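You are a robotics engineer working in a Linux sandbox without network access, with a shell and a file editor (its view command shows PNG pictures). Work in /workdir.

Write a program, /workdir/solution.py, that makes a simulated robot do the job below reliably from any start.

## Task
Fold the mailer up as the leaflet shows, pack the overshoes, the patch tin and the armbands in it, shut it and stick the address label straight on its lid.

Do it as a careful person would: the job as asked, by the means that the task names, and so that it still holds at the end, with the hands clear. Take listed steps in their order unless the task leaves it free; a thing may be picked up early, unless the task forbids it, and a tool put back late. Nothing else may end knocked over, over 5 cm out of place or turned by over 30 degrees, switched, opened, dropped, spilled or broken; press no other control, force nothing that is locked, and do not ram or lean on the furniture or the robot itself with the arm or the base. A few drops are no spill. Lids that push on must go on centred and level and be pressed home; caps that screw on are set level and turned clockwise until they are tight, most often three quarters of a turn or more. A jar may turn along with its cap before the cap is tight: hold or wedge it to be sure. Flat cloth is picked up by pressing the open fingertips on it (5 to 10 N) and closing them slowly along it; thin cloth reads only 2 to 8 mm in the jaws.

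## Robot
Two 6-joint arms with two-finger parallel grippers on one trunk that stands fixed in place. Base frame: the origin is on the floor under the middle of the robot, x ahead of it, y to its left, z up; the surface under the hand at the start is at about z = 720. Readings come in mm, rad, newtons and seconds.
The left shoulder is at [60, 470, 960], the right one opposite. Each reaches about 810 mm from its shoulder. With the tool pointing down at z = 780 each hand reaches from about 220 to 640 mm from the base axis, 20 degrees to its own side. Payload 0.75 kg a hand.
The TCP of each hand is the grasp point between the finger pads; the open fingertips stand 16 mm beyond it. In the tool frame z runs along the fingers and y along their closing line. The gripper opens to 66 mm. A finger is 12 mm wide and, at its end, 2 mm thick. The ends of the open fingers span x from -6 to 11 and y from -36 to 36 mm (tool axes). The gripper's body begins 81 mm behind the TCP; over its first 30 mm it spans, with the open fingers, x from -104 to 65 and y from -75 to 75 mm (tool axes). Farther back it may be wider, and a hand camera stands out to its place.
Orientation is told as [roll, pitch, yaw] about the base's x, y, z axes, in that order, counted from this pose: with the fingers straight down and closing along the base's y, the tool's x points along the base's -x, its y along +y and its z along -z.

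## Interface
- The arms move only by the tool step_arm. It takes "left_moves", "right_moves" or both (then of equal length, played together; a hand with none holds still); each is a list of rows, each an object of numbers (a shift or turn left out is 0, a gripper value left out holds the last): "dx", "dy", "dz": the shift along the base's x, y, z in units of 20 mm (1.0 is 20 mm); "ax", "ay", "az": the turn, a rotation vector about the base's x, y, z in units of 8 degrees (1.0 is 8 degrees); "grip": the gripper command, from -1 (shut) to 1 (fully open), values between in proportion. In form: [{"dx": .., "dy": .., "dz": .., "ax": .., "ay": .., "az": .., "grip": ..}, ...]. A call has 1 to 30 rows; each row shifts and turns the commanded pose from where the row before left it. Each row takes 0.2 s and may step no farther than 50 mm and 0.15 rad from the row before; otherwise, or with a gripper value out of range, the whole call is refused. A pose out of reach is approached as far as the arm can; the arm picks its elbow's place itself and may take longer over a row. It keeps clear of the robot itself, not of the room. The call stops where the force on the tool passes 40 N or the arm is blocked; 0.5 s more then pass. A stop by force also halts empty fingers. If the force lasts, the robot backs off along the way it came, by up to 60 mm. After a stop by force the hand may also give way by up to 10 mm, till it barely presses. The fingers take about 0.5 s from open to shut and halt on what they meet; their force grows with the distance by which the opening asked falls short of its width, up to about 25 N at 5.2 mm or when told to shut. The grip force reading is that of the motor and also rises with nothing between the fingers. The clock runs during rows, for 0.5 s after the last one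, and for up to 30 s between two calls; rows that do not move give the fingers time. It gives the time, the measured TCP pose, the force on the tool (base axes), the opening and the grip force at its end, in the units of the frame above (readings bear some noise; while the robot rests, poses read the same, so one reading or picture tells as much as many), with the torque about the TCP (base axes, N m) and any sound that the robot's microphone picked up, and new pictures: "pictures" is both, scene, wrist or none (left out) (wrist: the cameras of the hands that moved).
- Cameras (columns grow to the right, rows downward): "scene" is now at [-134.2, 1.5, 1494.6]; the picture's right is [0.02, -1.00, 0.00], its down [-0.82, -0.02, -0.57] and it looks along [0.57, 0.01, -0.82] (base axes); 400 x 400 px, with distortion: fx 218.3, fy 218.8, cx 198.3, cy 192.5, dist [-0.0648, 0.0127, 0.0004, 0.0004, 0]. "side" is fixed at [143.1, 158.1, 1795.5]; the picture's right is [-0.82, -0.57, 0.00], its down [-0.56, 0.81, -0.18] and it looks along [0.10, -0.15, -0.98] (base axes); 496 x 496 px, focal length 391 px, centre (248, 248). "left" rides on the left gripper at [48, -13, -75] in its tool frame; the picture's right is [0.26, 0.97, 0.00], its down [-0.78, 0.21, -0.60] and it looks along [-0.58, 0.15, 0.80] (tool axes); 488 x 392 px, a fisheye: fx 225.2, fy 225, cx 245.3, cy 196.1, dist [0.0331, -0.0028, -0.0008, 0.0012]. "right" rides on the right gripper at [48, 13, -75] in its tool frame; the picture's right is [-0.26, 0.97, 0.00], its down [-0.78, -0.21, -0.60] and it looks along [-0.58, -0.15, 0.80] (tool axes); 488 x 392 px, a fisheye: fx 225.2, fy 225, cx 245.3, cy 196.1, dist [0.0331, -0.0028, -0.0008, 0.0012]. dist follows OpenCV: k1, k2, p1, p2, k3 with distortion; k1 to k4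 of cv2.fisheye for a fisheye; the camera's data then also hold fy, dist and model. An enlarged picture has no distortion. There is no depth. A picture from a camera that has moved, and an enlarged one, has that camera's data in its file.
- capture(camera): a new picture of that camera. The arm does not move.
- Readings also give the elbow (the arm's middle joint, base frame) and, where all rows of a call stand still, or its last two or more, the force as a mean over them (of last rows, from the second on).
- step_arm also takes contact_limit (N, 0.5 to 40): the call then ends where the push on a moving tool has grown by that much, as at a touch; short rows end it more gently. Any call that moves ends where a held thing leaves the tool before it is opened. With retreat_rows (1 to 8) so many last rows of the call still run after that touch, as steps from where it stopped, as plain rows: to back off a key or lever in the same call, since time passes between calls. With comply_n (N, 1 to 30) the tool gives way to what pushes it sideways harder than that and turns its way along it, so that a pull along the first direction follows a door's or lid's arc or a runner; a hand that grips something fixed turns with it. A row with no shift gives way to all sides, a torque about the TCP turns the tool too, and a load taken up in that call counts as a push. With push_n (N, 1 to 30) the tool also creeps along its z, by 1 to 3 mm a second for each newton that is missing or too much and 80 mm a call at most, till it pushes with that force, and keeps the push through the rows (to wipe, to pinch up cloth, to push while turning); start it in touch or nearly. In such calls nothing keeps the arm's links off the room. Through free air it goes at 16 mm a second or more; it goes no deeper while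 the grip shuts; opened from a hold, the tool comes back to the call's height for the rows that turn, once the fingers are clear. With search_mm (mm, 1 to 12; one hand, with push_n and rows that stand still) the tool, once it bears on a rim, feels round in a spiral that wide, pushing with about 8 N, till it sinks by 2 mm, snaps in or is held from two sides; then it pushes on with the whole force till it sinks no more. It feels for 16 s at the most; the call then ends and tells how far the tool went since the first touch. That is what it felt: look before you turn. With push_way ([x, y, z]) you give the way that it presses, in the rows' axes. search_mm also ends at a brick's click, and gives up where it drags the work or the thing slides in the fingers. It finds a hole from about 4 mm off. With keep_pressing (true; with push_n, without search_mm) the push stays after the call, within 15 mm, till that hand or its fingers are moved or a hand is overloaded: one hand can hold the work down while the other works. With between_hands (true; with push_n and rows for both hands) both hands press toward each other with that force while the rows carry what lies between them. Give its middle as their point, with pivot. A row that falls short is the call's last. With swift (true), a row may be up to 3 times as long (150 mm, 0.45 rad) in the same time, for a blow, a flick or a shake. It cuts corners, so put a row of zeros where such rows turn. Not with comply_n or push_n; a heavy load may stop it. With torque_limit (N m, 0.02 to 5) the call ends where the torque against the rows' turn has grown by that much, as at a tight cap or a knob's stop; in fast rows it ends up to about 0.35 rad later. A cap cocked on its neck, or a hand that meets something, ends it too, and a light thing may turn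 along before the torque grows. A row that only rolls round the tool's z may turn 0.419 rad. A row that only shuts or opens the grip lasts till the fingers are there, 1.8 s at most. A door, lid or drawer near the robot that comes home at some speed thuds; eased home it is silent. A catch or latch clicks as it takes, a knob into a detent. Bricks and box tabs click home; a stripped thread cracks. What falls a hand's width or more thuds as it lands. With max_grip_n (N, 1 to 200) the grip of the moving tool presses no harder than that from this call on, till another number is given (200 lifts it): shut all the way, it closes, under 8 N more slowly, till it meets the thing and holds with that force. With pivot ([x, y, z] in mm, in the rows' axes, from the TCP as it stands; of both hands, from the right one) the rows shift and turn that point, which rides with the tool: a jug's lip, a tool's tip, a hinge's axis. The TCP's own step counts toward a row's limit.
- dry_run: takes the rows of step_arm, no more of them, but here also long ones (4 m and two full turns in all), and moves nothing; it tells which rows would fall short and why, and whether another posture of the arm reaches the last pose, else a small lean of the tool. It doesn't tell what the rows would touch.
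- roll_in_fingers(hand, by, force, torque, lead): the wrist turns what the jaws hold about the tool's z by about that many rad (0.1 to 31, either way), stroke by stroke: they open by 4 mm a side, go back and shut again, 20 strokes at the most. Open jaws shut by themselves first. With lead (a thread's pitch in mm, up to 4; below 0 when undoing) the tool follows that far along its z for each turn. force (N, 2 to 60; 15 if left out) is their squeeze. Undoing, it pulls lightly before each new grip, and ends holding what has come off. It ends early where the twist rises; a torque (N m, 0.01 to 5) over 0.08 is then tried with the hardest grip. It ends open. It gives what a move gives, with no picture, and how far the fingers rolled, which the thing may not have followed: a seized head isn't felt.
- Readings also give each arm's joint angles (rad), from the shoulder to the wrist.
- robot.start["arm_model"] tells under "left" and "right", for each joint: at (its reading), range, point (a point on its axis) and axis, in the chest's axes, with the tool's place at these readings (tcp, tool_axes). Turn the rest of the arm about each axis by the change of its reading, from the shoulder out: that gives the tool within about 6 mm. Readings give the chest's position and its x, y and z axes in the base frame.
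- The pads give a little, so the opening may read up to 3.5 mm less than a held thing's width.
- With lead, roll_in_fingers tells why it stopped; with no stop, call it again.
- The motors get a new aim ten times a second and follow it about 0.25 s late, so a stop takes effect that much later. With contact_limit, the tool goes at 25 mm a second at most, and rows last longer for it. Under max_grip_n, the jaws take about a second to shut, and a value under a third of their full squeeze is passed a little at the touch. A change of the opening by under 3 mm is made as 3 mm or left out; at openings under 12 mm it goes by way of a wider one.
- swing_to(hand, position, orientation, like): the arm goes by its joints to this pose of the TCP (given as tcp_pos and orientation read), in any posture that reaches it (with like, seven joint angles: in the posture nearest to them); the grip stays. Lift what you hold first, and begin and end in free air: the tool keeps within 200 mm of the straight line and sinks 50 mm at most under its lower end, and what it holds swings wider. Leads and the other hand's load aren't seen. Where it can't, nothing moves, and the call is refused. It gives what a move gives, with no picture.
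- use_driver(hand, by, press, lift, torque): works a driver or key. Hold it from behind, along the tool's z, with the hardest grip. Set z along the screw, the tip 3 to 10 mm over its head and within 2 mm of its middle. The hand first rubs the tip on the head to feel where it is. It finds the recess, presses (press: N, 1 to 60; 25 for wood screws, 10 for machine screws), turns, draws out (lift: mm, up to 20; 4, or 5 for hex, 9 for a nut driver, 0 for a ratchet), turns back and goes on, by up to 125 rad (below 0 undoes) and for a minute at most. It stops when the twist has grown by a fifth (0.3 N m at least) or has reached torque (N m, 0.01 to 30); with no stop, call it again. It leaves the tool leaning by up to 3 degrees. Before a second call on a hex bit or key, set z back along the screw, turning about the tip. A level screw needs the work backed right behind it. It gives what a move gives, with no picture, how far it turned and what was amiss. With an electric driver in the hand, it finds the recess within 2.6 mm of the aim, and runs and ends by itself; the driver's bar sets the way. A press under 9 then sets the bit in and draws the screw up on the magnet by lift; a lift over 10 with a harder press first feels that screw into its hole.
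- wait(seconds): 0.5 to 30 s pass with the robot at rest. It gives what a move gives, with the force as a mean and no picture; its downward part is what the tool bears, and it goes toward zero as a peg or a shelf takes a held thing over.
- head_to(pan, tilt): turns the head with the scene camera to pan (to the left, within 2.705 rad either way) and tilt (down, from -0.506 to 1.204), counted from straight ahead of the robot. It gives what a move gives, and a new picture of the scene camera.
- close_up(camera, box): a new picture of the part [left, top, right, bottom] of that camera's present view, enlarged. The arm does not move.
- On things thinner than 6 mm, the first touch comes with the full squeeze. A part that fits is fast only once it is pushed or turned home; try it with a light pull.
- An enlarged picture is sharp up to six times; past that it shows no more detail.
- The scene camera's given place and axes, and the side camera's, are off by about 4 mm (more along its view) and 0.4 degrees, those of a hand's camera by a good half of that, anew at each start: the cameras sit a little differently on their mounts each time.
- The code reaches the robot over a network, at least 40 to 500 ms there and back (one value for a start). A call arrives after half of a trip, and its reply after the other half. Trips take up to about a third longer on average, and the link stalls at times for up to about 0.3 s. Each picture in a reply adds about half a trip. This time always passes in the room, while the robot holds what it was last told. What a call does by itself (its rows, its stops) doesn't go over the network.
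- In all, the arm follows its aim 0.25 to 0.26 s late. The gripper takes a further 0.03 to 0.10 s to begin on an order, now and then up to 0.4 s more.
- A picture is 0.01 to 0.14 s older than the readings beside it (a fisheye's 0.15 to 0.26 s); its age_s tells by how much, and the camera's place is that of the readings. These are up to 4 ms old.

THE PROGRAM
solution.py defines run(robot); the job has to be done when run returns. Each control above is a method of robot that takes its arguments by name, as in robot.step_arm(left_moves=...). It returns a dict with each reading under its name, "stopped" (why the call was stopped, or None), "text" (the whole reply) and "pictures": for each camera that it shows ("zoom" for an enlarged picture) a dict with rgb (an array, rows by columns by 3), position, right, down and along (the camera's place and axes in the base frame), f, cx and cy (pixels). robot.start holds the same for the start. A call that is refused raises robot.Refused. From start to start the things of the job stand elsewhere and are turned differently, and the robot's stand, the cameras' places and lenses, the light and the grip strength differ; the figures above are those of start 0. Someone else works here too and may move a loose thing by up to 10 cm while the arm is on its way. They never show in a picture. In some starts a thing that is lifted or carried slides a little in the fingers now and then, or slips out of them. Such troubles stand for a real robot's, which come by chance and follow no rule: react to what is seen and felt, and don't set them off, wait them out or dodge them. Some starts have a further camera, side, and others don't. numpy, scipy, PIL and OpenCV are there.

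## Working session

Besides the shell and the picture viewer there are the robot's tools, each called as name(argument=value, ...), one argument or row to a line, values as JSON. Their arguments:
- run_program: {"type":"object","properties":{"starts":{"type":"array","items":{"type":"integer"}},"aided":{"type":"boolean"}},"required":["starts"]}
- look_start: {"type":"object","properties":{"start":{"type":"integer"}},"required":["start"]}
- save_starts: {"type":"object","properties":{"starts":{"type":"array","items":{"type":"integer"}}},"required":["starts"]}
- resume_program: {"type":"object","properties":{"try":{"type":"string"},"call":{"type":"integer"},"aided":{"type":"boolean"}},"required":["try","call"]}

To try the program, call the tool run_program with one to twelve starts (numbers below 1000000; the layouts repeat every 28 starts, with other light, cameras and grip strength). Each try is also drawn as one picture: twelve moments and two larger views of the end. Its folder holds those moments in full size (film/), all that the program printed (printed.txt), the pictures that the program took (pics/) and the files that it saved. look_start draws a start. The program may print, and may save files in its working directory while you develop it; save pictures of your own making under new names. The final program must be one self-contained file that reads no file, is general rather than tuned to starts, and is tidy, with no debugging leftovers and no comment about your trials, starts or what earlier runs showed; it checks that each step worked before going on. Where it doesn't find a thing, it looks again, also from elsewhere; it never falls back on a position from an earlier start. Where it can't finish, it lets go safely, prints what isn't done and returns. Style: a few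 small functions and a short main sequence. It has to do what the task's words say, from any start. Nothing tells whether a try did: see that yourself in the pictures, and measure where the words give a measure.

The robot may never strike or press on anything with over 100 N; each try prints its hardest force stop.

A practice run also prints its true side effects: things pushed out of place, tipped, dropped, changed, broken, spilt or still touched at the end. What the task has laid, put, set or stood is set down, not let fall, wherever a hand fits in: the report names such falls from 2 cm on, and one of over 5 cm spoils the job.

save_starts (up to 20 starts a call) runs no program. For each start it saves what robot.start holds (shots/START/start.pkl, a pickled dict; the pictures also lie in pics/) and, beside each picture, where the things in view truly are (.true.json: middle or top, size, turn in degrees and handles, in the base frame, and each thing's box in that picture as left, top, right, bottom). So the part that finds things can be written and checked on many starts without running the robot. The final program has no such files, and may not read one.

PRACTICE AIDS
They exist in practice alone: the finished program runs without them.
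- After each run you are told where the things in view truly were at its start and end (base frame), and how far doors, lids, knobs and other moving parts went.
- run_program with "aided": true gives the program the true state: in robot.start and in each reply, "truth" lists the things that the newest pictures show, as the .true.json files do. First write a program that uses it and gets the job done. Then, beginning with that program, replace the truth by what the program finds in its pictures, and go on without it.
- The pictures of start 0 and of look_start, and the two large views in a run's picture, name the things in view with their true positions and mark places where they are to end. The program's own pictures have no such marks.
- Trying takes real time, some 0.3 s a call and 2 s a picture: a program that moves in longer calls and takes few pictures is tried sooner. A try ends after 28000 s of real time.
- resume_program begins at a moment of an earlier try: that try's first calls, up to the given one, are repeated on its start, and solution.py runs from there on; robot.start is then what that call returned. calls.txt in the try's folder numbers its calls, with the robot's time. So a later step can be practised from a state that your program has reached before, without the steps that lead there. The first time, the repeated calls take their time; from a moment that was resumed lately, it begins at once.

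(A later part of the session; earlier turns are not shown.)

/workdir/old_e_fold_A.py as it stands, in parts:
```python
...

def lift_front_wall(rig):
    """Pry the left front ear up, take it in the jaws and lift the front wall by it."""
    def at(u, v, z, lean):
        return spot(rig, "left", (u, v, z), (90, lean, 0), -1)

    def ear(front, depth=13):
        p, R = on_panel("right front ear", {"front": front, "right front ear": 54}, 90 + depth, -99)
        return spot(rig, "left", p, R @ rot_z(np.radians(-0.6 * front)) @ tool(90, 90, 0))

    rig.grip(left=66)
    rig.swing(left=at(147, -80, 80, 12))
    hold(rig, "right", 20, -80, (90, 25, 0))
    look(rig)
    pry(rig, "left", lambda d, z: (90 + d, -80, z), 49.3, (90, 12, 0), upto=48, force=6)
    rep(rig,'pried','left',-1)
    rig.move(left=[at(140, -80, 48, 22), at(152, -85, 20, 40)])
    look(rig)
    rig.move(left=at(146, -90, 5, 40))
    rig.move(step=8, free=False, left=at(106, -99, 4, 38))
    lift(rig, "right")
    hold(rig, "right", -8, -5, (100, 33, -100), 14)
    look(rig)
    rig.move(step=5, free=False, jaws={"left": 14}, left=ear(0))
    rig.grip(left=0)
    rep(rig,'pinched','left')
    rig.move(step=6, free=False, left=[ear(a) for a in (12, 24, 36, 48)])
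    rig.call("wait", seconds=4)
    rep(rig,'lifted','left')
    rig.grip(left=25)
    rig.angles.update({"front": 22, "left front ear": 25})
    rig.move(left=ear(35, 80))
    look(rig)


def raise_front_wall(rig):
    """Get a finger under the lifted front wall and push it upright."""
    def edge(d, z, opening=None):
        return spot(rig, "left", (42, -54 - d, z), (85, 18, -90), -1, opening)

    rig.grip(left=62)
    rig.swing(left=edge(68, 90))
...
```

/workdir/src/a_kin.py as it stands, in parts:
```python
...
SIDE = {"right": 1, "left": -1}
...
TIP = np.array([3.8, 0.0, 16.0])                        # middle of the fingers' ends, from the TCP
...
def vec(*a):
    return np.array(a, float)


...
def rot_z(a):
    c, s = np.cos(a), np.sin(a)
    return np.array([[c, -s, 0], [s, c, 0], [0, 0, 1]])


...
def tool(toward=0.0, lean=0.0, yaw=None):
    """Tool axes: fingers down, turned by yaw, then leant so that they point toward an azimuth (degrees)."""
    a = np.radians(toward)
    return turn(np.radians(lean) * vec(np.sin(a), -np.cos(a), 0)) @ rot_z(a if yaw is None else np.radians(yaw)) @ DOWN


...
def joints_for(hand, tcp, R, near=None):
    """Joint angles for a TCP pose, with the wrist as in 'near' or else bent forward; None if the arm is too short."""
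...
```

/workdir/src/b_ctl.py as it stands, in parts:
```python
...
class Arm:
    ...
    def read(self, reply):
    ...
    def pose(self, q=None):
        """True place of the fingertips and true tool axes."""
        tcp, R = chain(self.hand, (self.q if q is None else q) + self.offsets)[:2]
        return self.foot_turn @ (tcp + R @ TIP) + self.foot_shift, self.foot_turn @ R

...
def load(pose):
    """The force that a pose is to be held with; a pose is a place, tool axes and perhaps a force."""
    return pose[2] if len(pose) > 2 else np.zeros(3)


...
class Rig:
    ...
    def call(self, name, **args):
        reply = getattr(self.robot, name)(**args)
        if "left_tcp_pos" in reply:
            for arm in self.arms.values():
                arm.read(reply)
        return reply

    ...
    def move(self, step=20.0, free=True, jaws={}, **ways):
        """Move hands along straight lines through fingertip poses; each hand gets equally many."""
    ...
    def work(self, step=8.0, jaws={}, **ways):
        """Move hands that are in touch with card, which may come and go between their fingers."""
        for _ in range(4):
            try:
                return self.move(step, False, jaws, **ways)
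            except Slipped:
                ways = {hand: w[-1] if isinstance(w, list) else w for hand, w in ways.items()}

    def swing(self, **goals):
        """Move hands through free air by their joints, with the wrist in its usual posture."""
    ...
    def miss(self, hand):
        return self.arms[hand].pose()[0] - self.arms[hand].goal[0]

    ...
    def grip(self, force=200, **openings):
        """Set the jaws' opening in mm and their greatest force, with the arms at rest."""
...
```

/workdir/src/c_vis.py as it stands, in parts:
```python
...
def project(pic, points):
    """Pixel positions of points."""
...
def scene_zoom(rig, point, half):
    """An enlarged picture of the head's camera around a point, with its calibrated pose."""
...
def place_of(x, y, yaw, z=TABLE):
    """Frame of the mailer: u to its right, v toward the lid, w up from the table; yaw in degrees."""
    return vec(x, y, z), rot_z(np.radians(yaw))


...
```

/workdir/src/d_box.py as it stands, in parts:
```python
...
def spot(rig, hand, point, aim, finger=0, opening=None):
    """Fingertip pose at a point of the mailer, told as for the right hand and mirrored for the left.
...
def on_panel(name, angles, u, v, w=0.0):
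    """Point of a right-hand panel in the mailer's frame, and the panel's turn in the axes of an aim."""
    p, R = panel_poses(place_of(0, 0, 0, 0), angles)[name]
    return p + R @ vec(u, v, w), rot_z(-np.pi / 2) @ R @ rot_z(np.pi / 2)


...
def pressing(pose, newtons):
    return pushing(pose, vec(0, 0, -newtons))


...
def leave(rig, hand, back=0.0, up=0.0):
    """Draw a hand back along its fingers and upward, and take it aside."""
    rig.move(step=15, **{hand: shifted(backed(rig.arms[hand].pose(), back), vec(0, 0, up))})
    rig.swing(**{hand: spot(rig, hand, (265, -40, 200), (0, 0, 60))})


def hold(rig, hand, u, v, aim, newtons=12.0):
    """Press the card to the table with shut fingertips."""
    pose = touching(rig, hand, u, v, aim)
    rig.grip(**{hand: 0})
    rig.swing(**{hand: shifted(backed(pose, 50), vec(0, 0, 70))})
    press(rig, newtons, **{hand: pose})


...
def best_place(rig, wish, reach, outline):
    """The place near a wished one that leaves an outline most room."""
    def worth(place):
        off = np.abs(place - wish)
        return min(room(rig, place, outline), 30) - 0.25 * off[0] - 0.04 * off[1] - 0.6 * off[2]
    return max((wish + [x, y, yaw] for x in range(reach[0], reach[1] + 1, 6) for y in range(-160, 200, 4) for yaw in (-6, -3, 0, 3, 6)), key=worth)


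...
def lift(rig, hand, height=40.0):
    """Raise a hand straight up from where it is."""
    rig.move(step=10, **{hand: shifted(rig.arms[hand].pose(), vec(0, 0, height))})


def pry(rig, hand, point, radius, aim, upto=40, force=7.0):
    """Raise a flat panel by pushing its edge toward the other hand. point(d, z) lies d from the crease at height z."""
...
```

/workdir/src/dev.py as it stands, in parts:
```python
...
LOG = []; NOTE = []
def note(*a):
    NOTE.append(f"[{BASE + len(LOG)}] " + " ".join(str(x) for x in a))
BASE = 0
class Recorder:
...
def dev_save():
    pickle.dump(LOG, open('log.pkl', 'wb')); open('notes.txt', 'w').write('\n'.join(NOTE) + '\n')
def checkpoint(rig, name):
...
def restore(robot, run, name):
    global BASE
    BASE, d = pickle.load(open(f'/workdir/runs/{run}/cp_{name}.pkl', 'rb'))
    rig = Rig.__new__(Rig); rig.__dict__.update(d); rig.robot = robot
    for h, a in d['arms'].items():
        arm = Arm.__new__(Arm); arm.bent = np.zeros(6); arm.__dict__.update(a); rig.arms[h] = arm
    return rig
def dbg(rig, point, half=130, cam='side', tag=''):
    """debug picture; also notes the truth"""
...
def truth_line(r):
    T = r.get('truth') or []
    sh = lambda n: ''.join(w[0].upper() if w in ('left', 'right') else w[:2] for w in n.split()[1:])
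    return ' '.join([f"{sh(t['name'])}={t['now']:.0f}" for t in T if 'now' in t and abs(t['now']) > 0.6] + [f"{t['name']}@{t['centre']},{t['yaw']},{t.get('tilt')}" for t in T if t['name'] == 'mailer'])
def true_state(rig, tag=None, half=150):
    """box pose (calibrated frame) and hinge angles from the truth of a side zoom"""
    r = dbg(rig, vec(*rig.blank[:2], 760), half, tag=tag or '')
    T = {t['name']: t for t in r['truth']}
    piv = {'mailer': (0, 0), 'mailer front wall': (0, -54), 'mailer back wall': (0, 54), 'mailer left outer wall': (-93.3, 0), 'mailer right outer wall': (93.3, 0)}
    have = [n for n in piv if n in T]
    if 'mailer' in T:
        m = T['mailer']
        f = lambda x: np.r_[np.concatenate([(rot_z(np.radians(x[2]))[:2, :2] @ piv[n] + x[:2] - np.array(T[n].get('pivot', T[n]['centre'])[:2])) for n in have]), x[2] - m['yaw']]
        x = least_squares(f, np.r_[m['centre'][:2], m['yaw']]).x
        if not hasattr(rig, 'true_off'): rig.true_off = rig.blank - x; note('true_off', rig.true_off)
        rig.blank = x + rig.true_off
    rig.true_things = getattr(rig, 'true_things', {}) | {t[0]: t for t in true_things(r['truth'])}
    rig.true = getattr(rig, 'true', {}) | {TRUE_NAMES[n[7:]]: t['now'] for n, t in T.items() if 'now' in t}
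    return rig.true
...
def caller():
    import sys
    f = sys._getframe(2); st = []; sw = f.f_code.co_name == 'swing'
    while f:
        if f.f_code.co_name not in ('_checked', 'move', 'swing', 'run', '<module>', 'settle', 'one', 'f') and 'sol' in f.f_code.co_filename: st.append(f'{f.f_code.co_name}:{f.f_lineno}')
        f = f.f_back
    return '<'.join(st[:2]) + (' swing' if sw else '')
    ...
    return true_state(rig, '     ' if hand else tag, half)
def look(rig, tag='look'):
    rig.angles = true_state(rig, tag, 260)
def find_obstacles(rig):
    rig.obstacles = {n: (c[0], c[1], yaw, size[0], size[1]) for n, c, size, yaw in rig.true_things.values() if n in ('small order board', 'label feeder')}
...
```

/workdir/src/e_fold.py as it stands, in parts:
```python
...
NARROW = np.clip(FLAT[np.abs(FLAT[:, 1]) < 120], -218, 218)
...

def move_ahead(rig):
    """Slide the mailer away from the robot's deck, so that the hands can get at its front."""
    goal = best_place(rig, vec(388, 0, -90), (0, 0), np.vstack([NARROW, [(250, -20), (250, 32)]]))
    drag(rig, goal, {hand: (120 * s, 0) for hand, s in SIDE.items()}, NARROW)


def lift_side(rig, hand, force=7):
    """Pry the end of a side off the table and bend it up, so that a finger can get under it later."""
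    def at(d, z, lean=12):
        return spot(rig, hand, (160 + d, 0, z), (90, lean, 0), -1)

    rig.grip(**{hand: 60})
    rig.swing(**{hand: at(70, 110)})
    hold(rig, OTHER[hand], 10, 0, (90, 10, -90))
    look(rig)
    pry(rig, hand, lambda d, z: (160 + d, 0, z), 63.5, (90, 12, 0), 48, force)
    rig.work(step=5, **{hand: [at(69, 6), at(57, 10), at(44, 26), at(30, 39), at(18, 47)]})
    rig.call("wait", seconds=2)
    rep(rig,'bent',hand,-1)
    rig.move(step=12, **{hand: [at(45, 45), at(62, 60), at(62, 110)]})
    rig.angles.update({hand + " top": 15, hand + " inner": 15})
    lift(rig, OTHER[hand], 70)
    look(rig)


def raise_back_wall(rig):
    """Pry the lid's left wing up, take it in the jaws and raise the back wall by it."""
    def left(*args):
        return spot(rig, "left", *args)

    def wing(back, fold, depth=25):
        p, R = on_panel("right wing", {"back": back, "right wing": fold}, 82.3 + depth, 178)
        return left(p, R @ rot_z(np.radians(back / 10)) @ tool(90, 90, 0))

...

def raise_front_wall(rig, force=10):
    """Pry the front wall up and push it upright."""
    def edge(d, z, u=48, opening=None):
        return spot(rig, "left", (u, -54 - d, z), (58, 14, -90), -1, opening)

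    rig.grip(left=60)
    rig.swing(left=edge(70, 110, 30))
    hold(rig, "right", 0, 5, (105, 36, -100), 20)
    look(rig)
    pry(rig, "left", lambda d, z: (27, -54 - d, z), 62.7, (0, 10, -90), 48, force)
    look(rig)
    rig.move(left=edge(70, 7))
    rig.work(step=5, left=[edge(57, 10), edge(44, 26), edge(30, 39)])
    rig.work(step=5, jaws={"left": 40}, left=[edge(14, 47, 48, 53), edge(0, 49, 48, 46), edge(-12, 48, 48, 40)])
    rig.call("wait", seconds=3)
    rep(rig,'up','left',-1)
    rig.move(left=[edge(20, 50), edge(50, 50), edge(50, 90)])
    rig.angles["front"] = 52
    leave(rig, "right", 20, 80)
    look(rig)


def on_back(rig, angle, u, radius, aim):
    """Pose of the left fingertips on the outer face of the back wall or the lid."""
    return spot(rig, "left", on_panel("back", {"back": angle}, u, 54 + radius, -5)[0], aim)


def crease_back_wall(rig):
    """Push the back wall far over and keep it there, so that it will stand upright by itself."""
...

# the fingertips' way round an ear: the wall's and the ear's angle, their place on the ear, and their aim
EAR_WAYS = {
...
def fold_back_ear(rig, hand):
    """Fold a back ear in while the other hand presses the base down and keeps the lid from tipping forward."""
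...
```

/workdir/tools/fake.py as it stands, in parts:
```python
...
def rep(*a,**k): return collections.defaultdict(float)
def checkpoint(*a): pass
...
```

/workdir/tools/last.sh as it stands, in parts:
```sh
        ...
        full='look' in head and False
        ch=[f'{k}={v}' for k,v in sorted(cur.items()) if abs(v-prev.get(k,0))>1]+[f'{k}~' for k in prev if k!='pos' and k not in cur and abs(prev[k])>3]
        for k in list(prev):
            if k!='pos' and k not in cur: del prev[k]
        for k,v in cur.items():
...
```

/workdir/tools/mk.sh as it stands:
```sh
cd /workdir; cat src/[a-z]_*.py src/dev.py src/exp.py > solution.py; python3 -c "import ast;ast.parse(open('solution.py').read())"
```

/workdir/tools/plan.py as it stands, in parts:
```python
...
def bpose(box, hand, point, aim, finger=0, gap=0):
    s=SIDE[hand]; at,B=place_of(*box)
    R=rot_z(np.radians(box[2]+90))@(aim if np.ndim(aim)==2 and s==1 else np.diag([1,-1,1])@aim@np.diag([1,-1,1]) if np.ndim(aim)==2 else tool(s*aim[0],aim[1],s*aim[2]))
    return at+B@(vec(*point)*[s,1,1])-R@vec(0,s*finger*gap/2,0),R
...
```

resume_program(
  try="064_start9",
  call=60,
  aided=true,
)

```text
start 9: the program ran to its end; ended at 294 s after 99 calls; force stops 1, the hardest at 40 N; side effects: none; picture: runs/069_start9/film.png
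truly, at the start (base frame, mm): mailer middle [333.0, 29.0, 721.0], turned -91.0 degrees; overshoes middle [394.0, 490.0, 737.0], turned 93.0 degrees; mailer inside top [337.0, 29.0, 723.0], turned -91.0 degrees; patch tin middle [415.0, 392.0, 737.0], turned 9.0 degrees; armbands middle [418.0, 314.0, 737.0], turned 14.0 degrees; address label middle [368.0, -263.0, 795.0], turned -118.0 degrees; mailer front wall middle [247.0, 30.0, 721.0], turned to 0.0 degrees (shut 90.0, open 0.0); mailer right front ear middle [247.0, -83.0, 721.0], turned to -0.0 degrees (shut 90.0, open 0.0); small order board middle [408.0, 406.0, 724.0], turned 9.0 degrees; mailer right outer wall middle [331.0, -96.0, 721.0], turned to -0.0 degrees (shut 90.0, open 0.0); mailer back wall middle [418.0, 29.0, 721.0], turned to -0.0 degrees (shut 90.0, open 0.0); mailer left front ear middle [250.0, 144.0, 721.0], turned to -0.0 degrees (shut 90.0, open 0.0); mailer left outer wall middle [334.0, 154.0, 721.0], turned to -0.0 degrees (shut 90.0, open 0.0); mailer right wall top middle [331.0, -130.0, 721.0], turned to 0.0 degrees (shut 90.0, open 0.0); mailer right back ear middle [416.0, -85.0, 721.0], turned to 0.0 degrees (shut 90.0, open 0.0); mailer left wall top middle [334.0, 189.0, 721.0], turned to 0.0 degrees (shut 90.0, open 0.0)
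truly, at the end (base frame, mm): mailer middle [388.0, 34.0, 721.0], turned -91.0 degrees; overshoes middle [394.0, 490.0, 737.0], turned 93.0 degrees; mailer inside top [392.0, 34.0, 723.0], turned -91.0 degrees; patch tin middle [415.0, 392.0, 737.0], turned 9.0 degrees; armbands middle [418.0, 314.0, 737.0], turned 14.0 degrees; address label middle [368.0, -263.0, 795.0], turned -118.0 degrees; mailer front wall middle [303.0, 36.0, 722.0], turned to 0.2 degrees (shut 90.0, open 0.0); mailer back wall middle [468.0, 33.0, 740.0], turned to 34.8 degrees (shut 90.0, open 0.0); mailer left front ear middle [306.0, 150.0, 722.0], turned to 0.1 degrees (shut 90.0, open 0.0); mailer right outer wall middle [385.0, -91.0, 722.0], turned to 0.1 degrees (shut 90.0, open 0.0); mailer right back ear middle [464.0, -81.0, 739.0], turned to 0.2 degrees (shut 90.0, open 0.0); mailer right front ear middle [301.0, -78.0, 722.0], turned to 0.2 degrees (shut 90.0, open 0.0); mailer left outer wall middle [390.0, 159.0, 722.0], turned to 0.0 degrees (shut 90.0, open 0.0); mailer right wall top middle [385.0, -125.0, 723.0], turned to 20.5 degrees (shut 90.0, open 0.0); mailer left back ear middle [469.0, 146.0, 739.0], turned to 0.1 degrees (shut 90.0, open 0.0); mailer lid middle [537.0, 31.0, 787.0], turned to -0.5 degrees (shut 90.0, open 0.0)
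truly, parts that move: mailer front wall turns from 90 (shut) to 0 (open) degrees: 0 at the start, 0 to 8.8 on the way, 0.2 at the end; mailer right front ear turns from 90 (shut) to 0 (open) degrees: -0 at the start, -0 to 0.2 on the way, 0.2 at the end; mailer right outer wall turns from 90 (shut) to 0 (open) degrees: -0 at the start, -0.1 to 6.5 on the way, 0.1 at the end; mailer back wall turns from 90 (shut) to 0 (open) degrees: -0 at the start, -0 to 76.9 on the way, 34.8 at the end; mailer left front ear turns from 90 (shut) to 0 (open) degrees: -0 at the start, -0 to 0.1 on the way, 0.1 at the end; mailer left outer wall turns from 90 (shut) to 0 (open) degrees: -0 at the start, -0.1 to 4.5 on the way, 0 at the end; mailer right wall top turns from 90 (shut) to 0 (open) degrees: 0 at the start, 0 to 45.3 on the way, 20.5 at the end; mailer right back ear turns from 90 (shut) to 0 (open) degrees: 0 at the start, 0 to 0.2 on the way, 0.2 at the end
cp sides 99
cp raised 139
cp ahead 148
in play
    raise (Slipped if "left the tool" in why else Trouble)("the arm was stopped: " + why)
<run_path>.Trouble: the arm was stopped: stopped in row 5 (right hand): the force on the tool passed its limit at 40 N (the readings are from after the stop); the commanded pose is now the measured one
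```

```bash
cd /workdir; sh tools/last.sh leant
```

```text
runs/069_start9
[67] look @296,0,721,-93
[69] push [220.8 2.1 -0.2] 0.9 62.5
[71] pried [202.1 1.2 49. ] [-2.7 6.2 -6.4] 60.0 | Linwa=15 Lwato=30
[75] bent [177.4 1.9 48.5] [-2.3 3.8 -7.9] 59.7 | Louwa=4 Lwato=48 @296,-2,721,-93
[79] look Linwa=4 Lwato=23 Louwa~ @294,-6,722,-93
[86] look Linwa~
[89] push [221.6 -0.8 0.2] 0.9 61.0
[91] pried [200.6 -0.3 48.5] [-2.5 -5.8 -8.1] 60.9 | Rinwa=17 Rwato=30 Lwato~ @295,-4,721,-93
[95] bent [175.3 -0. 48.8] [-1.6 -3.6 -6.4] 60.6 | Rinwa=15 Rouwa=6 Rwato=45 @295,-1,721,-93
[99] look Lwato=23 Rinwa=5 Rwato=22 Rouwa~ @292,3,721,-93
[99] CHECKPOINT sides
[106] look Rinwa~ Rwato~
[112] push [133.5 181.3 0. ] 0.9 46.3
[114] pried [123.1 181.3 32.3] [-5.1 11.5 -2.5] 61.5 | Lliwi=37
[118] look Linwa=3 Lliwi=14
[124] CLEAR press:688<hold:706 {'R rail-deck': 5}
[126] look Lliwi=16 Rwato=22 Lwato~ @289,-2,721,-94
[130] up [105.4 83.4 121.6] [2.3 -2.2 -9.7] 2.0 | Lliwi=-20 bawa=77 li=5
[139] look Linwa=3 Lwato=23 Rinwa=5 Lliwi~ bawa~ li~ @286,-6,722,-92
[139] CHECKPOINT raised
[139] route [388. 36. -90.] [39, 36, 33, 29, 14, 11, 12, 7]
[141] CLEAR press:687<drag:753 {'R rail-R wing': 0, 'L rail-L wing': 4}
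[142] CLEAR press:688<drag:753 {'R rail-R wing': 0, 'L rail-L wing': 4}
[143] CLEAR drag:756<move_ahead:806 {'R rail-R wing': 0, 'L rail-L wing': 0, 'R rail-lid': 0, 'R motor-lid': 0, 'R motor-R wing': 0, 'L fish-L wing': 0, 'R stalk-lid': 0, 'L stalk-L wing': 0, 'R fish-
[144] CLEAR drag:760<move_ahead:806 {'L fish-L wing': 0, 'L stalk-L wing': 0, 'R motor-flap': 0}
[145] CLEAR drag:760<move_ahead:806 {'L fish-L wing': 0, 'L stalk-L wing': 0, 'R motor-flap': 0, 'R rail-lid': 0, 'R rail-R wing': 0}
[146] CLEAR drag:761<move_ahead:806 {'L fish-L wing': 0, 'L stalk-L wing': 0, 'R motor-lid': 0, 'R fish-lid': 0, 'R motor-flap': 0, 'R rail-flap': 0, 'R fish-flap': 0, 'R stalk-flap': 1}
[148] look @385,34,722,-91
[148] CHECKPOINT ahead
[151] CLEAR hold:705<raise_front_wall:870 swing {'R rail-flap': 1}
[152] CLEAR press:687<hold:706 {'R rail-R wing': 0, 'R rail-lid': 0, 'R rail-flap': 3, 'R rail-back': 4}
[153] CLEAR press:688<hold:706 {'R rail-lid': 0, 'R rail-R wing': 1, 'R rail-back': 2}
[155] look bawa=35 Rinwa~ Lwato~
[157] push [26.5 -115.1 -0.2] 1.2 61.7
[159] TEXT ['stops so far: 1, the hardest at 40 N', 'stopped in row 5 (right hand): the force on the tool passed its limit at 40 N (the readings are from after the stop); the commanded pose is now the
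```

```bash
cd /workdir; python3 - <<'EOF'
import pickle,numpy as np
np.set_printoptions(precision=1,suppress=True,linewidth=200)
L=pickle.load(open('runs/069_start9/log.pkl','rb'))
for i,(n,kw,r,t) in enumerate(L):
    if i+61>=150 and 'left_force' in r: print(i+61,n,len(kw.get('left_moves',[])),len(kw.get('right_moves',[])),np.array(r['left_tcp_pos']),np.array(r['left_force']),r['left_opening'],np.array(r['right_tcp_pos']),np.array(r['right_force']))
print([ (t['name']) for t in L[-6][2]['truth']], len(L[-6][2]['truth']))
print(max(len(l[2].get('truth') or []) for l in L))
EOF
```

```text
150 step_arm 5 0 [287.9  70.5 854. ] [  8.5 -12.4  -3.2] 59.7 [387.7 -93.6 837.1] [ 3.4  4.  -6.9]
151 step_arm 0 2 [287.2  69.9 853.9] [  6.6 -11.1  -2.7] 59.7 [387.9 -93.4 837.6] [ 3.7  4.1 -6.4]
152 step_arm 0 6 [287.  70. 854.] [  6.  -10.5  -3.6] 59.7 [413.8 -11.9 864.6] [-10.7 -10.    2.4]
153 step_arm 0 6 [286.8  70.1 854.1] [ 5.1 -8.1 -3.9] 59.7 [404.4  16.3 757.3] [-12.9 -13.6   6.3]
154 step_arm 0 5 [286.7  70.1 854.5] [ 5.6 -8.3 -4. ] 59.7 [405.6  16.7 752.3] [ 1.6  4.8 20.4]
156 step_arm 6 0 [284.6  59.4 750. ] [-2.   7.   5.3] 59.7 [405.7  16.6 752.3] [-1.   4.3 20.7]
157 step_arm 12 0 [293.1  61.4 743.9] [-11.5   5.2  -1.1] 60.9 [406.1  16.3 752.3] [ 0.3  2.3 21.1]
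158 step_arm 6 0 [294.1  61.4 753.4] [ -6.5  -1.6 -10.2] 60.9 [406.5  16.  752.3] [ 1.5  3.3 21.2]
159 step_arm 11 0 [296.3  61.4 761.4] [-1.9  4.7  1.9] 59.7 [406.2  16.6 754. ] [-4.3 -2.3  2.5]
['mailer', 'overshoes', 'mailer inside', 'patch tin', 'armbands', 'address label', 'mailer back wall', 'mailer front wall', 'mailer right outer wall', 'mailer right back ear', 'mailer right front ear', 'mailer left outer wall', 'mailer right wall top', 'mailer left back ear', 'mailer left front ear', 'mailer lid'] 16
16
```

View /workdir/runs/069_start9/film.png

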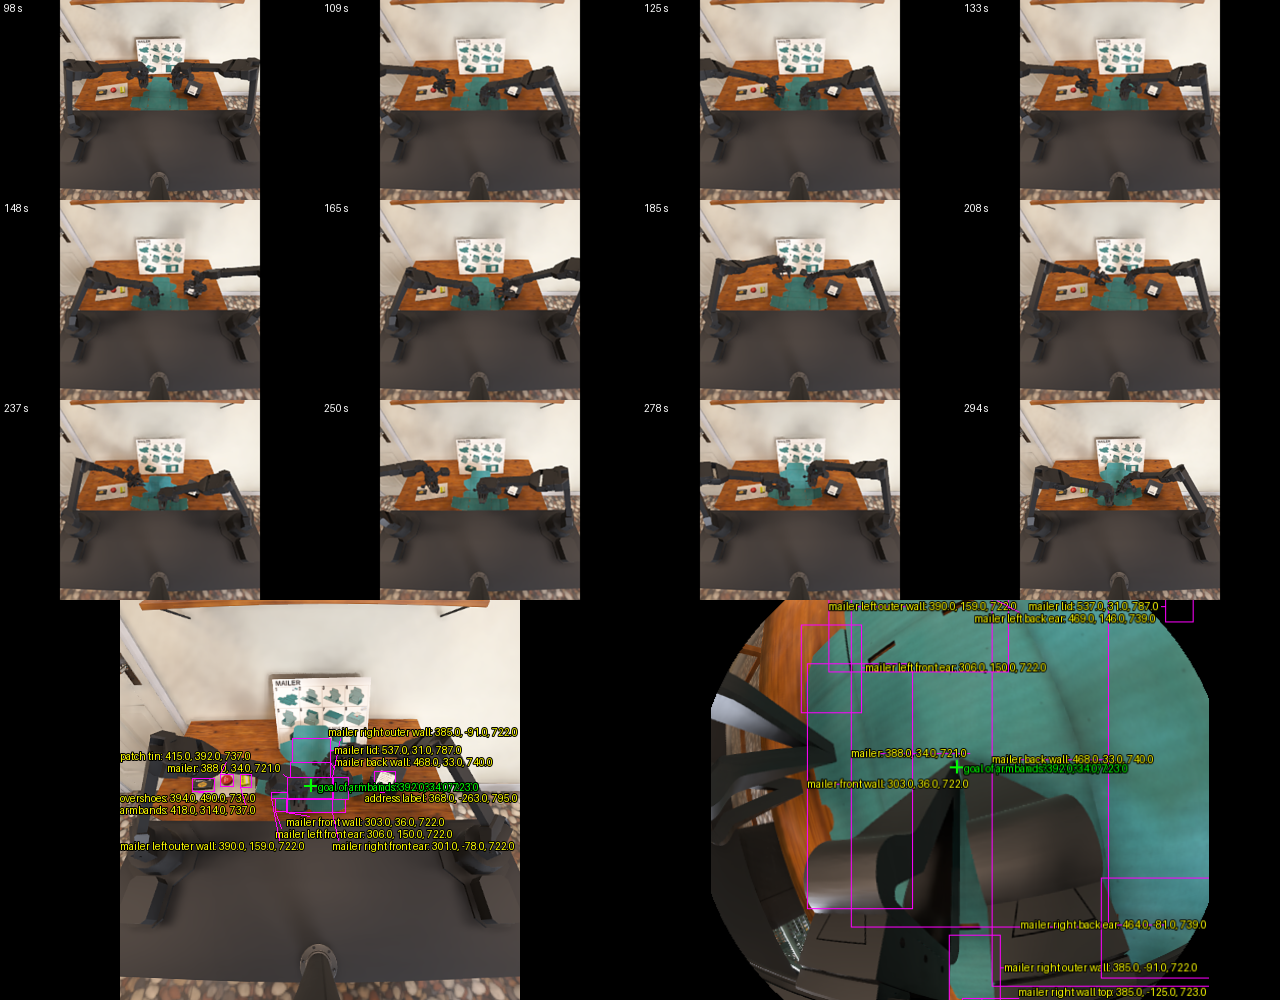

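```bash
cd /workdir; python3 - <<'EOF'
s=open('src/e_fold.py').read()
a=s.index("def raise_front_wall"); b=s.index("def on_back(")
s=s[:a]+'''def lift_front_wall(rig):
    """Pry the left front ear up, take it in the jaws and lift the front wall by it."""
    def at(u, v, z, lean):
        return spot(rig, "left", (u, v, z), (90, lean, 0), -1)

    def ear(front, depth=13):
        p, R = on_panel("right front ear", {"front": front, "right front ear": 54}, 90 + depth, -99)
        return spot(rig, "left", p, R @ rot_z(np.radians(-0.6 * front)) @ tool(90, 90, 0))

    rig.grip(left=60)
    rig.swing(left=at(147, -80, 80, 12))
    hold(rig, "right", 20, -80, (90, 25, 0))
    look(rig)
    pry(rig, "left", lambda d, z: (90 + d, -80, z), 49.3, (90, 12, 0), 48, 5)
    rig.move(left=at(150, -88, 14, 40))
    look(rig)
    rig.move(left=at(146, -90, 5, 40))
    rig.work(left=at(106, -99, 4, 38))
    lift(rig, "right")
    hold(rig, "right", -8, -5, (100, 33, -100), 14)
    look(rig)
    rig.work(step=5, jaws={"left": 14}, left=ear(0))
    rig.grip(left=0)
    rep(rig,'pinched','left')
    rig.move(step=6, free=False, left=[ear(a) for a in (12, 24, 36, 48, 56)])
    rig.call("wait", seconds=4)
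    rep(rig,'lifted','left')
    rig.grip(left=25)
    rig.angles.update({"front": 22, "left front ear": 25})
    rig.move(left=ear(35, 80))
    look(rig)


def raise_front_wall(rig):
    """Get a finger under the lifted front wall and push it upright."""
    def edge(d, z, opening=None):
        return spot(rig, "left", (44, -54 - d, z), (70, 16, -90), -1, opening)

    rig.grip(left=60)
    rig.swing(left=edge(70, 90))
    rig.move(left=[edge(70, 35), edge(70, 7)])
    rig.work(step=5, left=[edge(57, 8), edge(44, 24), edge(30, 37)])
    rig.work(step=5, jaws={"left": 40}, left=[edge(14, 45, 53), edge(0, 48, 46), edge(-14, 47, 40)])
    rig.call("wait", seconds=3)
    rep(rig,'up','left',-1)
    rig.move(left=[edge(20, 50), edge(50, 50), edge(50, 90)])
    rig.angles["front"] = 52
    leave(rig, "right", 20, 80)
    look(rig)


'''+s[b:]
open('src/e_fold.py','w').write(s)
s=open('src/dev.py').read()
s=s.replace('''def look(rig, tag='look'):
    rig.angles = true_state(rig, tag, 260)
''','''def full_truth(rig):
    at, B = place_of(*rig.blank); T = {}
    for u, v, z in ((-150, -60, 30), (150, -60, 30), (-130, 130, 80), (130, 130, 80)):
        pic = rig.side; x, y = project(pic, at + B @ vec(u, v, z)); x, y = np.clip([x, y], 42, 454)
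        T.update({t['name']: t for t in rig.call('close_up', camera='side', box=[int(x - 42), int(y - 42), int(x + 42), int(y + 42)])['truth']})
    return T
LOOKS = []
def look(rig, tag='look'):
    T = full_truth(rig)
    pic = scene_zoom(rig, vec(*rig.blank[:2], 780) + [20, 0, 0], 250)
    T.update({t['name']: t for t in LOG[-1][2]['truth']})
    before = (rig.blank.copy(), dict(getattr(rig, 'angles', {})))
    rig.angles = dict(true_state(rig, tag, 260, list(T.values())))
    LOOKS.append(dict(call=BASE + len(LOG), where=caller(), pics=[pic], before=before, blank=rig.blank.copy(), angles=dict(rig.angles), truth=T,
                      arms={h: (a.pose(), a.gap, a.q) for h, a in rig.arms.items()}))
''')
s=s.replace('''def true_state(rig, tag=None, half=150):
    """box pose (calibrated frame) and hinge angles from the truth of a side zoom"""
    r = dbg(rig, vec(*rig.blank[:2], 760), half, tag=tag or '')
''','''def true_state(rig, tag=None, half=150, given=None):
    """box pose (calibrated frame) and hinge angles from the truth of a side zoom"""
    r = {'truth': given} if given else dbg(rig, vec(*rig.blank[:2], 760), half, tag=tag or '')
    if given: note(tag, truth_line(r))
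''')
s=s.replace("pickle.dump(LOG, open('log.pkl', 'wb'));","pickle.dump([(n, k, {a: b for a, b in r.items() if a != 'pictures'}, t) for n, k, r, t in LOG], open('log.pkl', 'wb')); pickle.dump(LOOKS, open('looks.pkl', 'wb'));")
open('src/dev.py','w').write(s)
s=open('tools/last.sh').read()
s=s.replace("+[f'{k}~' for k in prev if k!='pos' and k not in cur and abs(prev[k])>3]","+[f'{k}~' for k in prev if k!='pos' and k not in cur and abs(prev[k])>3 and 'look' in head]").replace("if k!='pos' and k not in cur: del prev[k]","if k!='pos' and k not in cur and 'look' in head: del prev[k]")
open('tools/last.sh','w').write(s)
EOF
cat > src/exp.py <<'EOF'
def run(robot):
    robot=Recorder(robot)
    try:
        rig=restore(robot,'069_start9','ahead'); look(rig)
        lift_front_wall(rig); checkpoint(rig,'lifted')
        raise_front_wall(rig); checkpoint(rig,'front')
        crease_back_wall(rig); checkpoint(rig,'back')
        for hand in SIDE: fold_back_ear(rig,hand)
        look(rig); checkpoint(rig,'ears')
    except Exception: print(traceback.format_exc()[-300:])
    finally: dev_save()
EOF
python3 tools/fake.py "find_obstacles(rig); lay_straight(rig); rig.angles={'back':36,'left top':23,'right top':23}; move_ahead(rig); lift_front_wall(rig); raise_front_wall(rig)" 9 0 2>&1 | cut -c1-250; sh tools/mk.sh
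```

```text
drag:756<move_ahead:806 R rail-R wing 3@9x1; R rail-lid 3@9x1
drag:761<move_ahead:806 R rail-R wing 5@9x1; R rail-lid 6@9x1
time 79
```

resume_program(
  try="069_start9",
  call=148,
  aided=true,
)

```text
start 9: the program ran to its end; ended at 459 s after 123 calls; force stops 0; side effects: mailer left front ear is still touched; picture: runs/070_start9/film.png
truly, at the start (base frame, mm): mailer middle [333.0, 29.0, 721.0], turned -91.0 degrees; overshoes middle [394.0, 490.0, 737.0], turned 93.0 degrees; mailer inside top [337.0, 29.0, 723.0], turned -91.0 degrees; patch tin middle [415.0, 392.0, 737.0], turned 9.0 degrees; armbands middle [418.0, 314.0, 737.0], turned 14.0 degrees; address label middle [368.0, -263.0, 795.0], turned -118.0 degrees; mailer front wall middle [247.0, 30.0, 721.0], turned to 0.0 degrees (shut 90.0, open 0.0); mailer right front ear middle [247.0, -83.0, 721.0], turned to -0.0 degrees (shut 90.0, open 0.0); small order board middle [408.0, 406.0, 724.0], turned 9.0 degrees; mailer right outer wall middle [331.0, -96.0, 721.0], turned to -0.0 degrees (shut 90.0, open 0.0); mailer back wall middle [418.0, 29.0, 721.0], turned to -0.0 degrees (shut 90.0, open 0.0); mailer left front ear middle [250.0, 144.0, 721.0], turned to -0.0 degrees (shut 90.0, open 0.0); mailer left outer wall middle [334.0, 154.0, 721.0], turned to -0.0 degrees (shut 90.0, open 0.0); mailer right wall top middle [331.0, -130.0, 721.0], turned to 0.0 degrees (shut 90.0, open 0.0); mailer right back ear middle [416.0, -85.0, 721.0], turned to 0.0 degrees (shut 90.0, open 0.0); mailer left wall top middle [334.0, 189.0, 721.0], turned to 0.0 degrees (shut 90.0, open 0.0)
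truly, at the end (base frame, mm): mailer middle [297.0, -2.0, 722.0], turned -62.0 degrees; overshoes middle [394.0, 490.0, 737.0], turned 93.0 degrees; mailer inside top [300.0, 0.0, 723.0], turned -62.0 degrees; patch tin middle [415.0, 392.0, 737.0], turned 9.0 degrees; armbands middle [418.0, 314.0, 737.0], turned 14.0 degrees; address label middle [368.0, -263.0, 795.0], turned -118.0 degrees; mailer front wall middle [233.0, -36.0, 747.0], turned to 53.9 degrees (shut 90.0, open 0.0); mailer left front ear middle [191.0, 66.0, 753.0], turned to 32.5 degrees (shut 90.0, open 0.0); mailer left outer wall middle [238.0, 108.0, 722.0], turned to 0.0 degrees (shut 90.0, open 0.0); mailer back wall middle [362.0, 33.0, 746.0], turned to 51.6 degrees (shut 90.0, open 0.0); mailer left back ear middle [307.0, 133.0, 745.0], turned to 0.1 degrees (shut 90.0, open 0.0); mailer left wall top middle [221.0, 139.0, 723.0], turned to 21.8 degrees (shut 90.0, open 0.0); mailer left inner wall middle [206.0, 166.0, 737.0], turned to 3.1 degrees (shut 90.0, open 0.0); mailer right front ear middle [288.0, -136.0, 746.0], turned to 0.2 degrees (shut 90.0, open 0.0); mailer lid middle [407.0, 58.0, 812.0], turned to 0.5 degrees (shut 90.0, open 0.0); mailer left lid wing middle [357.0, 150.0, 813.0], turned to 2.7 degrees (shut 90.0, open 0.0)
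truly, parts that move: mailer front wall turns from 90 (shut) to 0 (open) degrees: 0 at the start, 0 to 95 on the way, 53.9 at the end; mailer right front ear turns from 90 (shut) to 0 (open) degrees: -0 at the start, -0 to 0.2 on the way, 0.2 at the end; mailer right outer wall turns from 90 (shut) to 0 (open) degrees: -0 at the start, -0.3 to 6.5 on the way, -0 at the end; mailer back wall turns from 90 (shut) to 0 (open) degrees: -0 at the start, -0 to 98.6 on the way, 51.6 at the end; mailer left front ear turns from 90 (shut) to 0 (open) degrees: -0 at the start, -0 to 59.2 on the way, 32.5 at the end; mailer left outer wall turns from 90 (shut) to 0 (open) degrees: -0 at the start, -1 to 4.5 on the way, 0 at the end; mailer right wall top turns from 90 (shut) to 0 (open) degrees: 0 at the start, 0 to 45.3 on the way, 16.6 at the end; mailer right back ear turns from 90 (shut) to 0 (open) degrees: 0 at the start, -1.6 to 0.2 on the way, -1.4 at the end
cp lifted 201
cp front 216
cp back 268

    reply = self.play(paths, jaws)
  File "solution.py", line 1201, in _checked
    return _play(self, full, jaws)
  File "solution.py", line 241, in play
    raise (Slipped if "left the tool" in why else Trouble)("the arm was stopped: " + why)
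<run_path>.Trouble: the arm was stopped: out of reach
```

```bash
cd /workdir; sh tools/last.sh leant
```

```text
runs/070_start9
[153] look Linwa=3 Lliwi=2 Lwato=22 Rinwa=5 Rwato=21 @385,34,722,-91
[164] look bawa=35 Rinwa~
[166] push [138.1 -78.6 0.1] 1.2 48.3
[168] pried [121.5 -79.2 37.8] [-3.2 7.5 -5.3] 60.0 | Lfrea=49 @385,32,721,-91
[176] look Lfrea=20
[188] look Lfrea=27 Rwato~ @381,23,721,-90
[190] pinched [98.9 -99.9 12.4] [2.5 -3.2 5.6] 2.0 | Lfrea=51
[193] lifted [98.7 -81.6 39.9] [-12. 0.6 -0.3] 4.1 | Lfrea=59 frwa=32 @382,23,723,-90 tilt 1
[201] look Lfrea=32 frwa=15 @382,23,721,-90
[201] CHECKPOINT lifted
[207] up [40. -46.6 46.6] [-14.1 9.6 6.9] 40.6 | frwa=95 @385,20,721,-91
[216] look Rinwa=5 frwa=53 @378,12,722,-90
[216] CHECKPOINT front
[228] look Lliwi=2 Rwato=20 Lwato~ bawa~ Lfrea~
[230] [61.7 126. 77.5] [-2.7 1.5 -8.3] 0.0 | Lliwi=7 Rinwa=10 Rouwa=3 Rwato=26 bawa=48 @377,9,752,-90 tilt 12
[232] [61.5 90.7 115.2] [-1.8 0.6 -7.9] 0.0 | Lliwi=11 Rwato=29 bawa=59 @375,6,766,-90 tilt 18
[234] [64. 65.8 129.5] [1. 2. -6.2] 0.0 | Lliwi=3 Rinwa=7 Rwato=23 bawa=70 @364,6,773,-85 tilt 20
[236] [60.3 51.1 112.7] [19.8 -8.4 -5.9] 0.0 | Rbaea=-2 Rinwa=5 Rwato=19 bawa=77 @348,10,771,-79 tilt 19
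[238] [52.6 56.1 81.8] [18.2 -6. -5.5] 0.0 | Rwato=16 bawa=73 @332,14,760,-74 tilt 15
[239] CLEAR work:275<crease_back_wall:934 {'L fish-L wing': 4}
[240] [39.1 76.6 64.8] [14.3 0.9 -0.3] 0.0 | Lliwi=11 Rwato=14 @330,15,750,-73 tilt 12
[241] CLEAR work:275<crease_back_wall:934 {'L fish-L wing': 0, 'L fish-lid': 2}
[242] [34.8 76.8 46.5] [5.3 2.4 3.5] 0.0 | Lliwi=8 bawa=84 li=2 @333,17,736,-74 tilt 7
[245] 4 [64.9 7.5 20.6] [10.4 -4.2 -4.7] 0.0 | Lliwi=5 bawa=98 li=-7 @297,4,722,-61
[248] 8 [55.6 60.3 20.3] [5.3 0.5 -2.7] 0.0 | 
[251] 11 [54.9 60.7 20.7] [-4.7 11.3 0.2] 0.0 | 
[254] 14 [53.7 60.5 21.1] [-1.1 7.1 5.7] 0.0 | 
[256] held [53.3 60.3 21.2] [0.3 7.8 3.8] 0.0 | 
[268] look Lfrea=32 Lliwi=3 Lwato=22 Rwato=17 frwa~ bawa~ li~ @297,-2,722,-62
[268] CHECKPOINT back
[270] CLEAR fold_back_ear:986 {'L d405-deck': -24, 'L finger-deck': 5, 'L rail-L wing': 0, 'L rail-flap': 2, 'L rail-deck': -15, 'L rail-lid': 1}
[271] TEXT ["left hand out of reach, approached as far as the arm can: row 9 (row 9: the arm would meet the robot's body; short by 9.0 mm and 0.0 rad)"] None
```

```bash
cd /workdir; cp src/e_fold.py old_e_fold_C.py; python3 - <<'EOF'
s=open('src/e_fold.py').read()
a=s.index("def move_ahead"); b=s.index("def lift_side")
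s=s[:a]+s[b:]
a=s.index("def raise_back_wall"); b=s.index("def lift_front_wall")
s=s[:a]+'''def on_wing(rig, back, fold, depth=25):
    """Pose of the left fingertips round the lid's left wing."""
    p, R = on_panel("right wing", {"back": back, "right wing": fold}, 82.3 + depth, 178)
    return spot(rig, "left", p, R @ rot_z(np.radians(np.interp(back, *WING_SWIVEL))) @ tool(90, 90, 0))


WING_SWIVEL = ((0, 80, 150), (0, 8, 8))


def raise_back_wall(rig):
    """Pry the lid's left wing up, take it in the jaws and raise the back wall by it."""
    def left(*args):
        return spot(rig, "left", *args)

    rig.grip(left=60)
    rig.swing(left=left((145, 180, 70), (90, 12, 0), -1))
    hold(rig, "right", 30, 180, (70, 33, 70))
    look(rig)
    pry(rig, "left", lambda d, z: (82.3 + d, 180, z), 53.3, (90, 12, 0), 44, 5)
    rig.move(left=[left((146, 180, 14), (90, 30, 0), -1), left((152, 180, 15), (90, 55, 0), -1)])
    look(rig)
    rig.move(left=left((148, 178, 4), (90, 55, 0), -1))
    rig.work(left=left((104, 178, 3), (90, 55, 0), -1))
    lift(rig, "right")
    hold(rig, "right", 20, -5, (0, 10, -90))
    look(rig)
    rig.work(step=5, jaws={"left": 14}, left=on_wing(rig, 0, 44))
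    rig.grip(left=0)
    rig.move(step=10, free=False, left=[on_wing(rig, b, 44 - 0.8 * b) for b in range(10, 81, 10)])
    rig.call("wait", seconds=6)
    rep(rig,'up','left')
    rig.move(step=10, free=False, left=[on_wing(rig, 68, -10), on_wing(rig, 55, 0)])
    rig.angles["back"] = 55
    leave(rig, "right", 20, 80)
    look(rig)


def crease_back_wall(rig):
    """Draw the mailer away from the robot's deck by its wing, and bend the back wall so far over that it will stand upright."""
    arm = rig.arms["left"]
    rig.blank = best_place(rig, vec(385, 0, -90), (0, 0), np.vstack([NARROW, [(250, -20), (250, 32)]]))
    goal = rig.blank
    rig.move(step=8, free=False, left=on_wing(rig, 55, 0))
    rep(rig,'carried','left')
    for a, force in ((70, 1), (85, 3), (100, 4), (115, 3), (130, 3), (140, 4)):
        rig.blank = goal
        rig.move(step=6, free=False, left=[pressing(on_wing(rig, b, 0), force) for b in (a - 7, a)])
        rep(rig,a,'left')
    rig.blank = goal
    last, force = on_wing(rig, 151, 0), 6
    for _ in range(5):
        rig.move(step=4, free=False, left=pressing(last, force))
        rig.call("wait", seconds=1.5)
        force = np.clip(force + 0.7 * rig.miss("left")[2], 0, 14)
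        rep(rig,(rig.miss("left"),force),'left')
    rig.blank = goal
    rig.move(step=10, free=False, left=[on_wing(rig, a, 0) for a in (135, 120, 105, 90)])
    rep(rig,'back','left')
    rig.blank = goal
    rig.grip(left=25)
    rig.angles["back"] = 88
    rig.move(left=on_wing(rig, 90, 0, 85))
    leave(rig, "left", 0, 30)
    look(rig)


'''+s[b:]
a=s.index("def on_back("); b=s.index("# the fingertips' way round an ear")
s=s[:a]+s[b:]
s=s.replace('hold(rig, "right", -8, -5, (100, 33, -100), 14)','hold(rig, "right", 20, -20, (90, 30, 180), 14)')
open('src/e_fold.py','w').write(s)
EOF
python3 tools/fake.py "find_obstacles(rig); lay_straight(rig); rig.angles={'left top':23,'right top':23}; raise_back_wall(rig); rig.angles['back']=90; crease_back_wall(rig); lift_front_wall(rig); raise_front_wall(rig)" 9 0 3 12 20 27 2>&1 | cut -c1-250
```

```text
press:688<hold:706 R rail-deck -4@12x2
leave:697<raise_back_wall:855 R rail-deck -2@12x2
crease_back_wall:868 L leant -28@0x6
crease_back_wall:868>_joints2:1217 TROUBLE the left hand cannot reach [35 -99@0x5; TROUBLE the left hand cannot reach [36 -99@27x1
raise_back_wall:843 L rail-overshoes -4@0x2
work:275<raise_back_wall:844 L rail-overshoes -4@0x2
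raise_back_wall:850 L rail-overshoes 6@0x1
press:687<hold:706 R rail-deck -4@12x1
drag:752<lay_straight:800 swing R leant -7@27x1
press:687<drag:753 R leant -6@27x1
crease_back_wall:864 L rail-L wing 4@27x1; L fish-L back ear 6@27x1
time 75
```

```bash
cd /workdir; cat > /tmp/p7.py <<'EOF'
exec(open('/workdir/tools/plan.py').read())
def wing(box,back,fold,sw,yaw=0,depth=25):
    p,R=on_panel('right wing',{'back':back,'right wing':fold},82.3+depth,178)
    return bpose(box,'left',p,R@rot_z(np.radians(sw))@tool(90,90,yaw))
for box in ((385,60,-90),(385,-60,-90)):
  for sw in (8,-15):
    print(box,sw); near=None
    for b in (55,80,100,120,135,151):
        pose=wing(box,b,0,sw); q=joints_for('left',pose[0]-pose[1]@TIP,pose[1],near); near=q
        print('  ',b,np.round(q,2).tolist())
EOF
python3 /tmp/p7.py; python3 - <<'EOF'
import pickle
s=pickle.load(open('/workdir/shots/9/start.pkl','rb'))
print([ (j['range']) for j in s['arm_model']['left']['joints']] if 'joints' in s['arm_model']['left'] else s['arm_model']['left'])
EOF
```

```text
(385, 60, -90) 8
   55 [0.19, 0.98, 1.45, 1.58, 1.41, -1.81]
   80 [0.22, 0.79, 1.79, 1.66, 1.35, -2.39]
   100 [0.25, 0.7, 2.02, 1.77, 1.33, -2.9]
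   120 [0.29, 0.71, 2.19, 1.89, 1.37, 2.85]
   135 [0.32, 0.78, 2.27, 1.98, 1.43, 2.44]
   151 [0.36, 0.91, 2.29, 2.05, 1.53, 2.02]
(385, 60, -90) -15
   55 [0.22, 1.08, 1.58, 2.0, 1.6, -2.07]
   80 [0.23, 1.01, 1.73, 1.93, 1.7, -2.58]
   100 [0.25, 0.98, 1.84, 1.84, 1.75, -3.0]
   120 [0.27, 0.99, 1.91, 1.75, 1.76, 2.85]
   135 [0.28, 1.02, 1.94, 1.69, 1.74, 2.52]
   151 [0.29, 1.06, 1.95, 1.64, 1.69, 2.19]
(385, -60, -90) 8
   55 [0.42, 1.07, 1.24, 1.72, 1.24, -1.7]
   80 [0.48, 0.86, 1.59, 1.84, 1.18, -2.3]
   100 [0.54, 0.77, 1.82, 1.99, 1.17, -2.82]
   120 [0.61, 0.76, 1.98, 2.17, 1.21, 2.94]
   135 [0.66, 0.81, 2.06, 2.3, 1.29, 2.55]
   151 [0.72, 0.92, 2.07, 2.4, 1.39, 2.17]
(385, -60, -90) -15
   55 [0.47, 1.16, 1.37, 2.21, 1.42, -2.02]
   80 [0.5, 1.07, 1.53, 2.17, 1.53, -2.51]
   100 [0.53, 1.04, 1.63, 2.11, 1.6, -2.91]
   120 [0.56, 1.04, 1.71, 2.04, 1.62, 2.96]
   135 [0.58, 1.06, 1.74, 2.0, 1.62, 2.65]
   151 [0.59, 1.1, 1.75, 1.95, 1.59, 2.34]
{'at': [0.16109, 0.08203, 0.0, 1.81357, -0.00297, 1.25594, 0.15935], 'range': [[-3.05433, 3.05433], [-1.81514, 1.22173], [0.0, 0.0], [0.03491, 3.10669], [-3.05433, 3.05433], [-1.8326, 2.19911], [-3.05433, 3.05433]], 'point': [[60.0, 470.0, -48.0], [60.0, 470.0, 0.0], [60.0, 470.0, 0.0], [142.8, 456.5, 294.1], [329.9, 426.1, 230.3], [423.5, 410.9, 198.4], [422.5, 411.4, 93.6]], 'axis': [[0.0, 0.0, -1.0], [0.1604, 0.9871, 0.0], [0.0, 0.0, 0.0], [0.1604, 0.9871, 0.0], [-0.9355, 0.152, 0.3191], [0.1613, 0.9869, 0.0028], [0.0094, -0.0043, 0.9999]], 'slides': [False, False, False, False, False, False, False], 'tcp': [421.7, 411.8, -1.4], 'tool_axes': [[-1.0, 0.0018, 0.0086], [0.0019, 1.0, 0.0043], [-0.0086, 0.0043, -1.0]]}
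```

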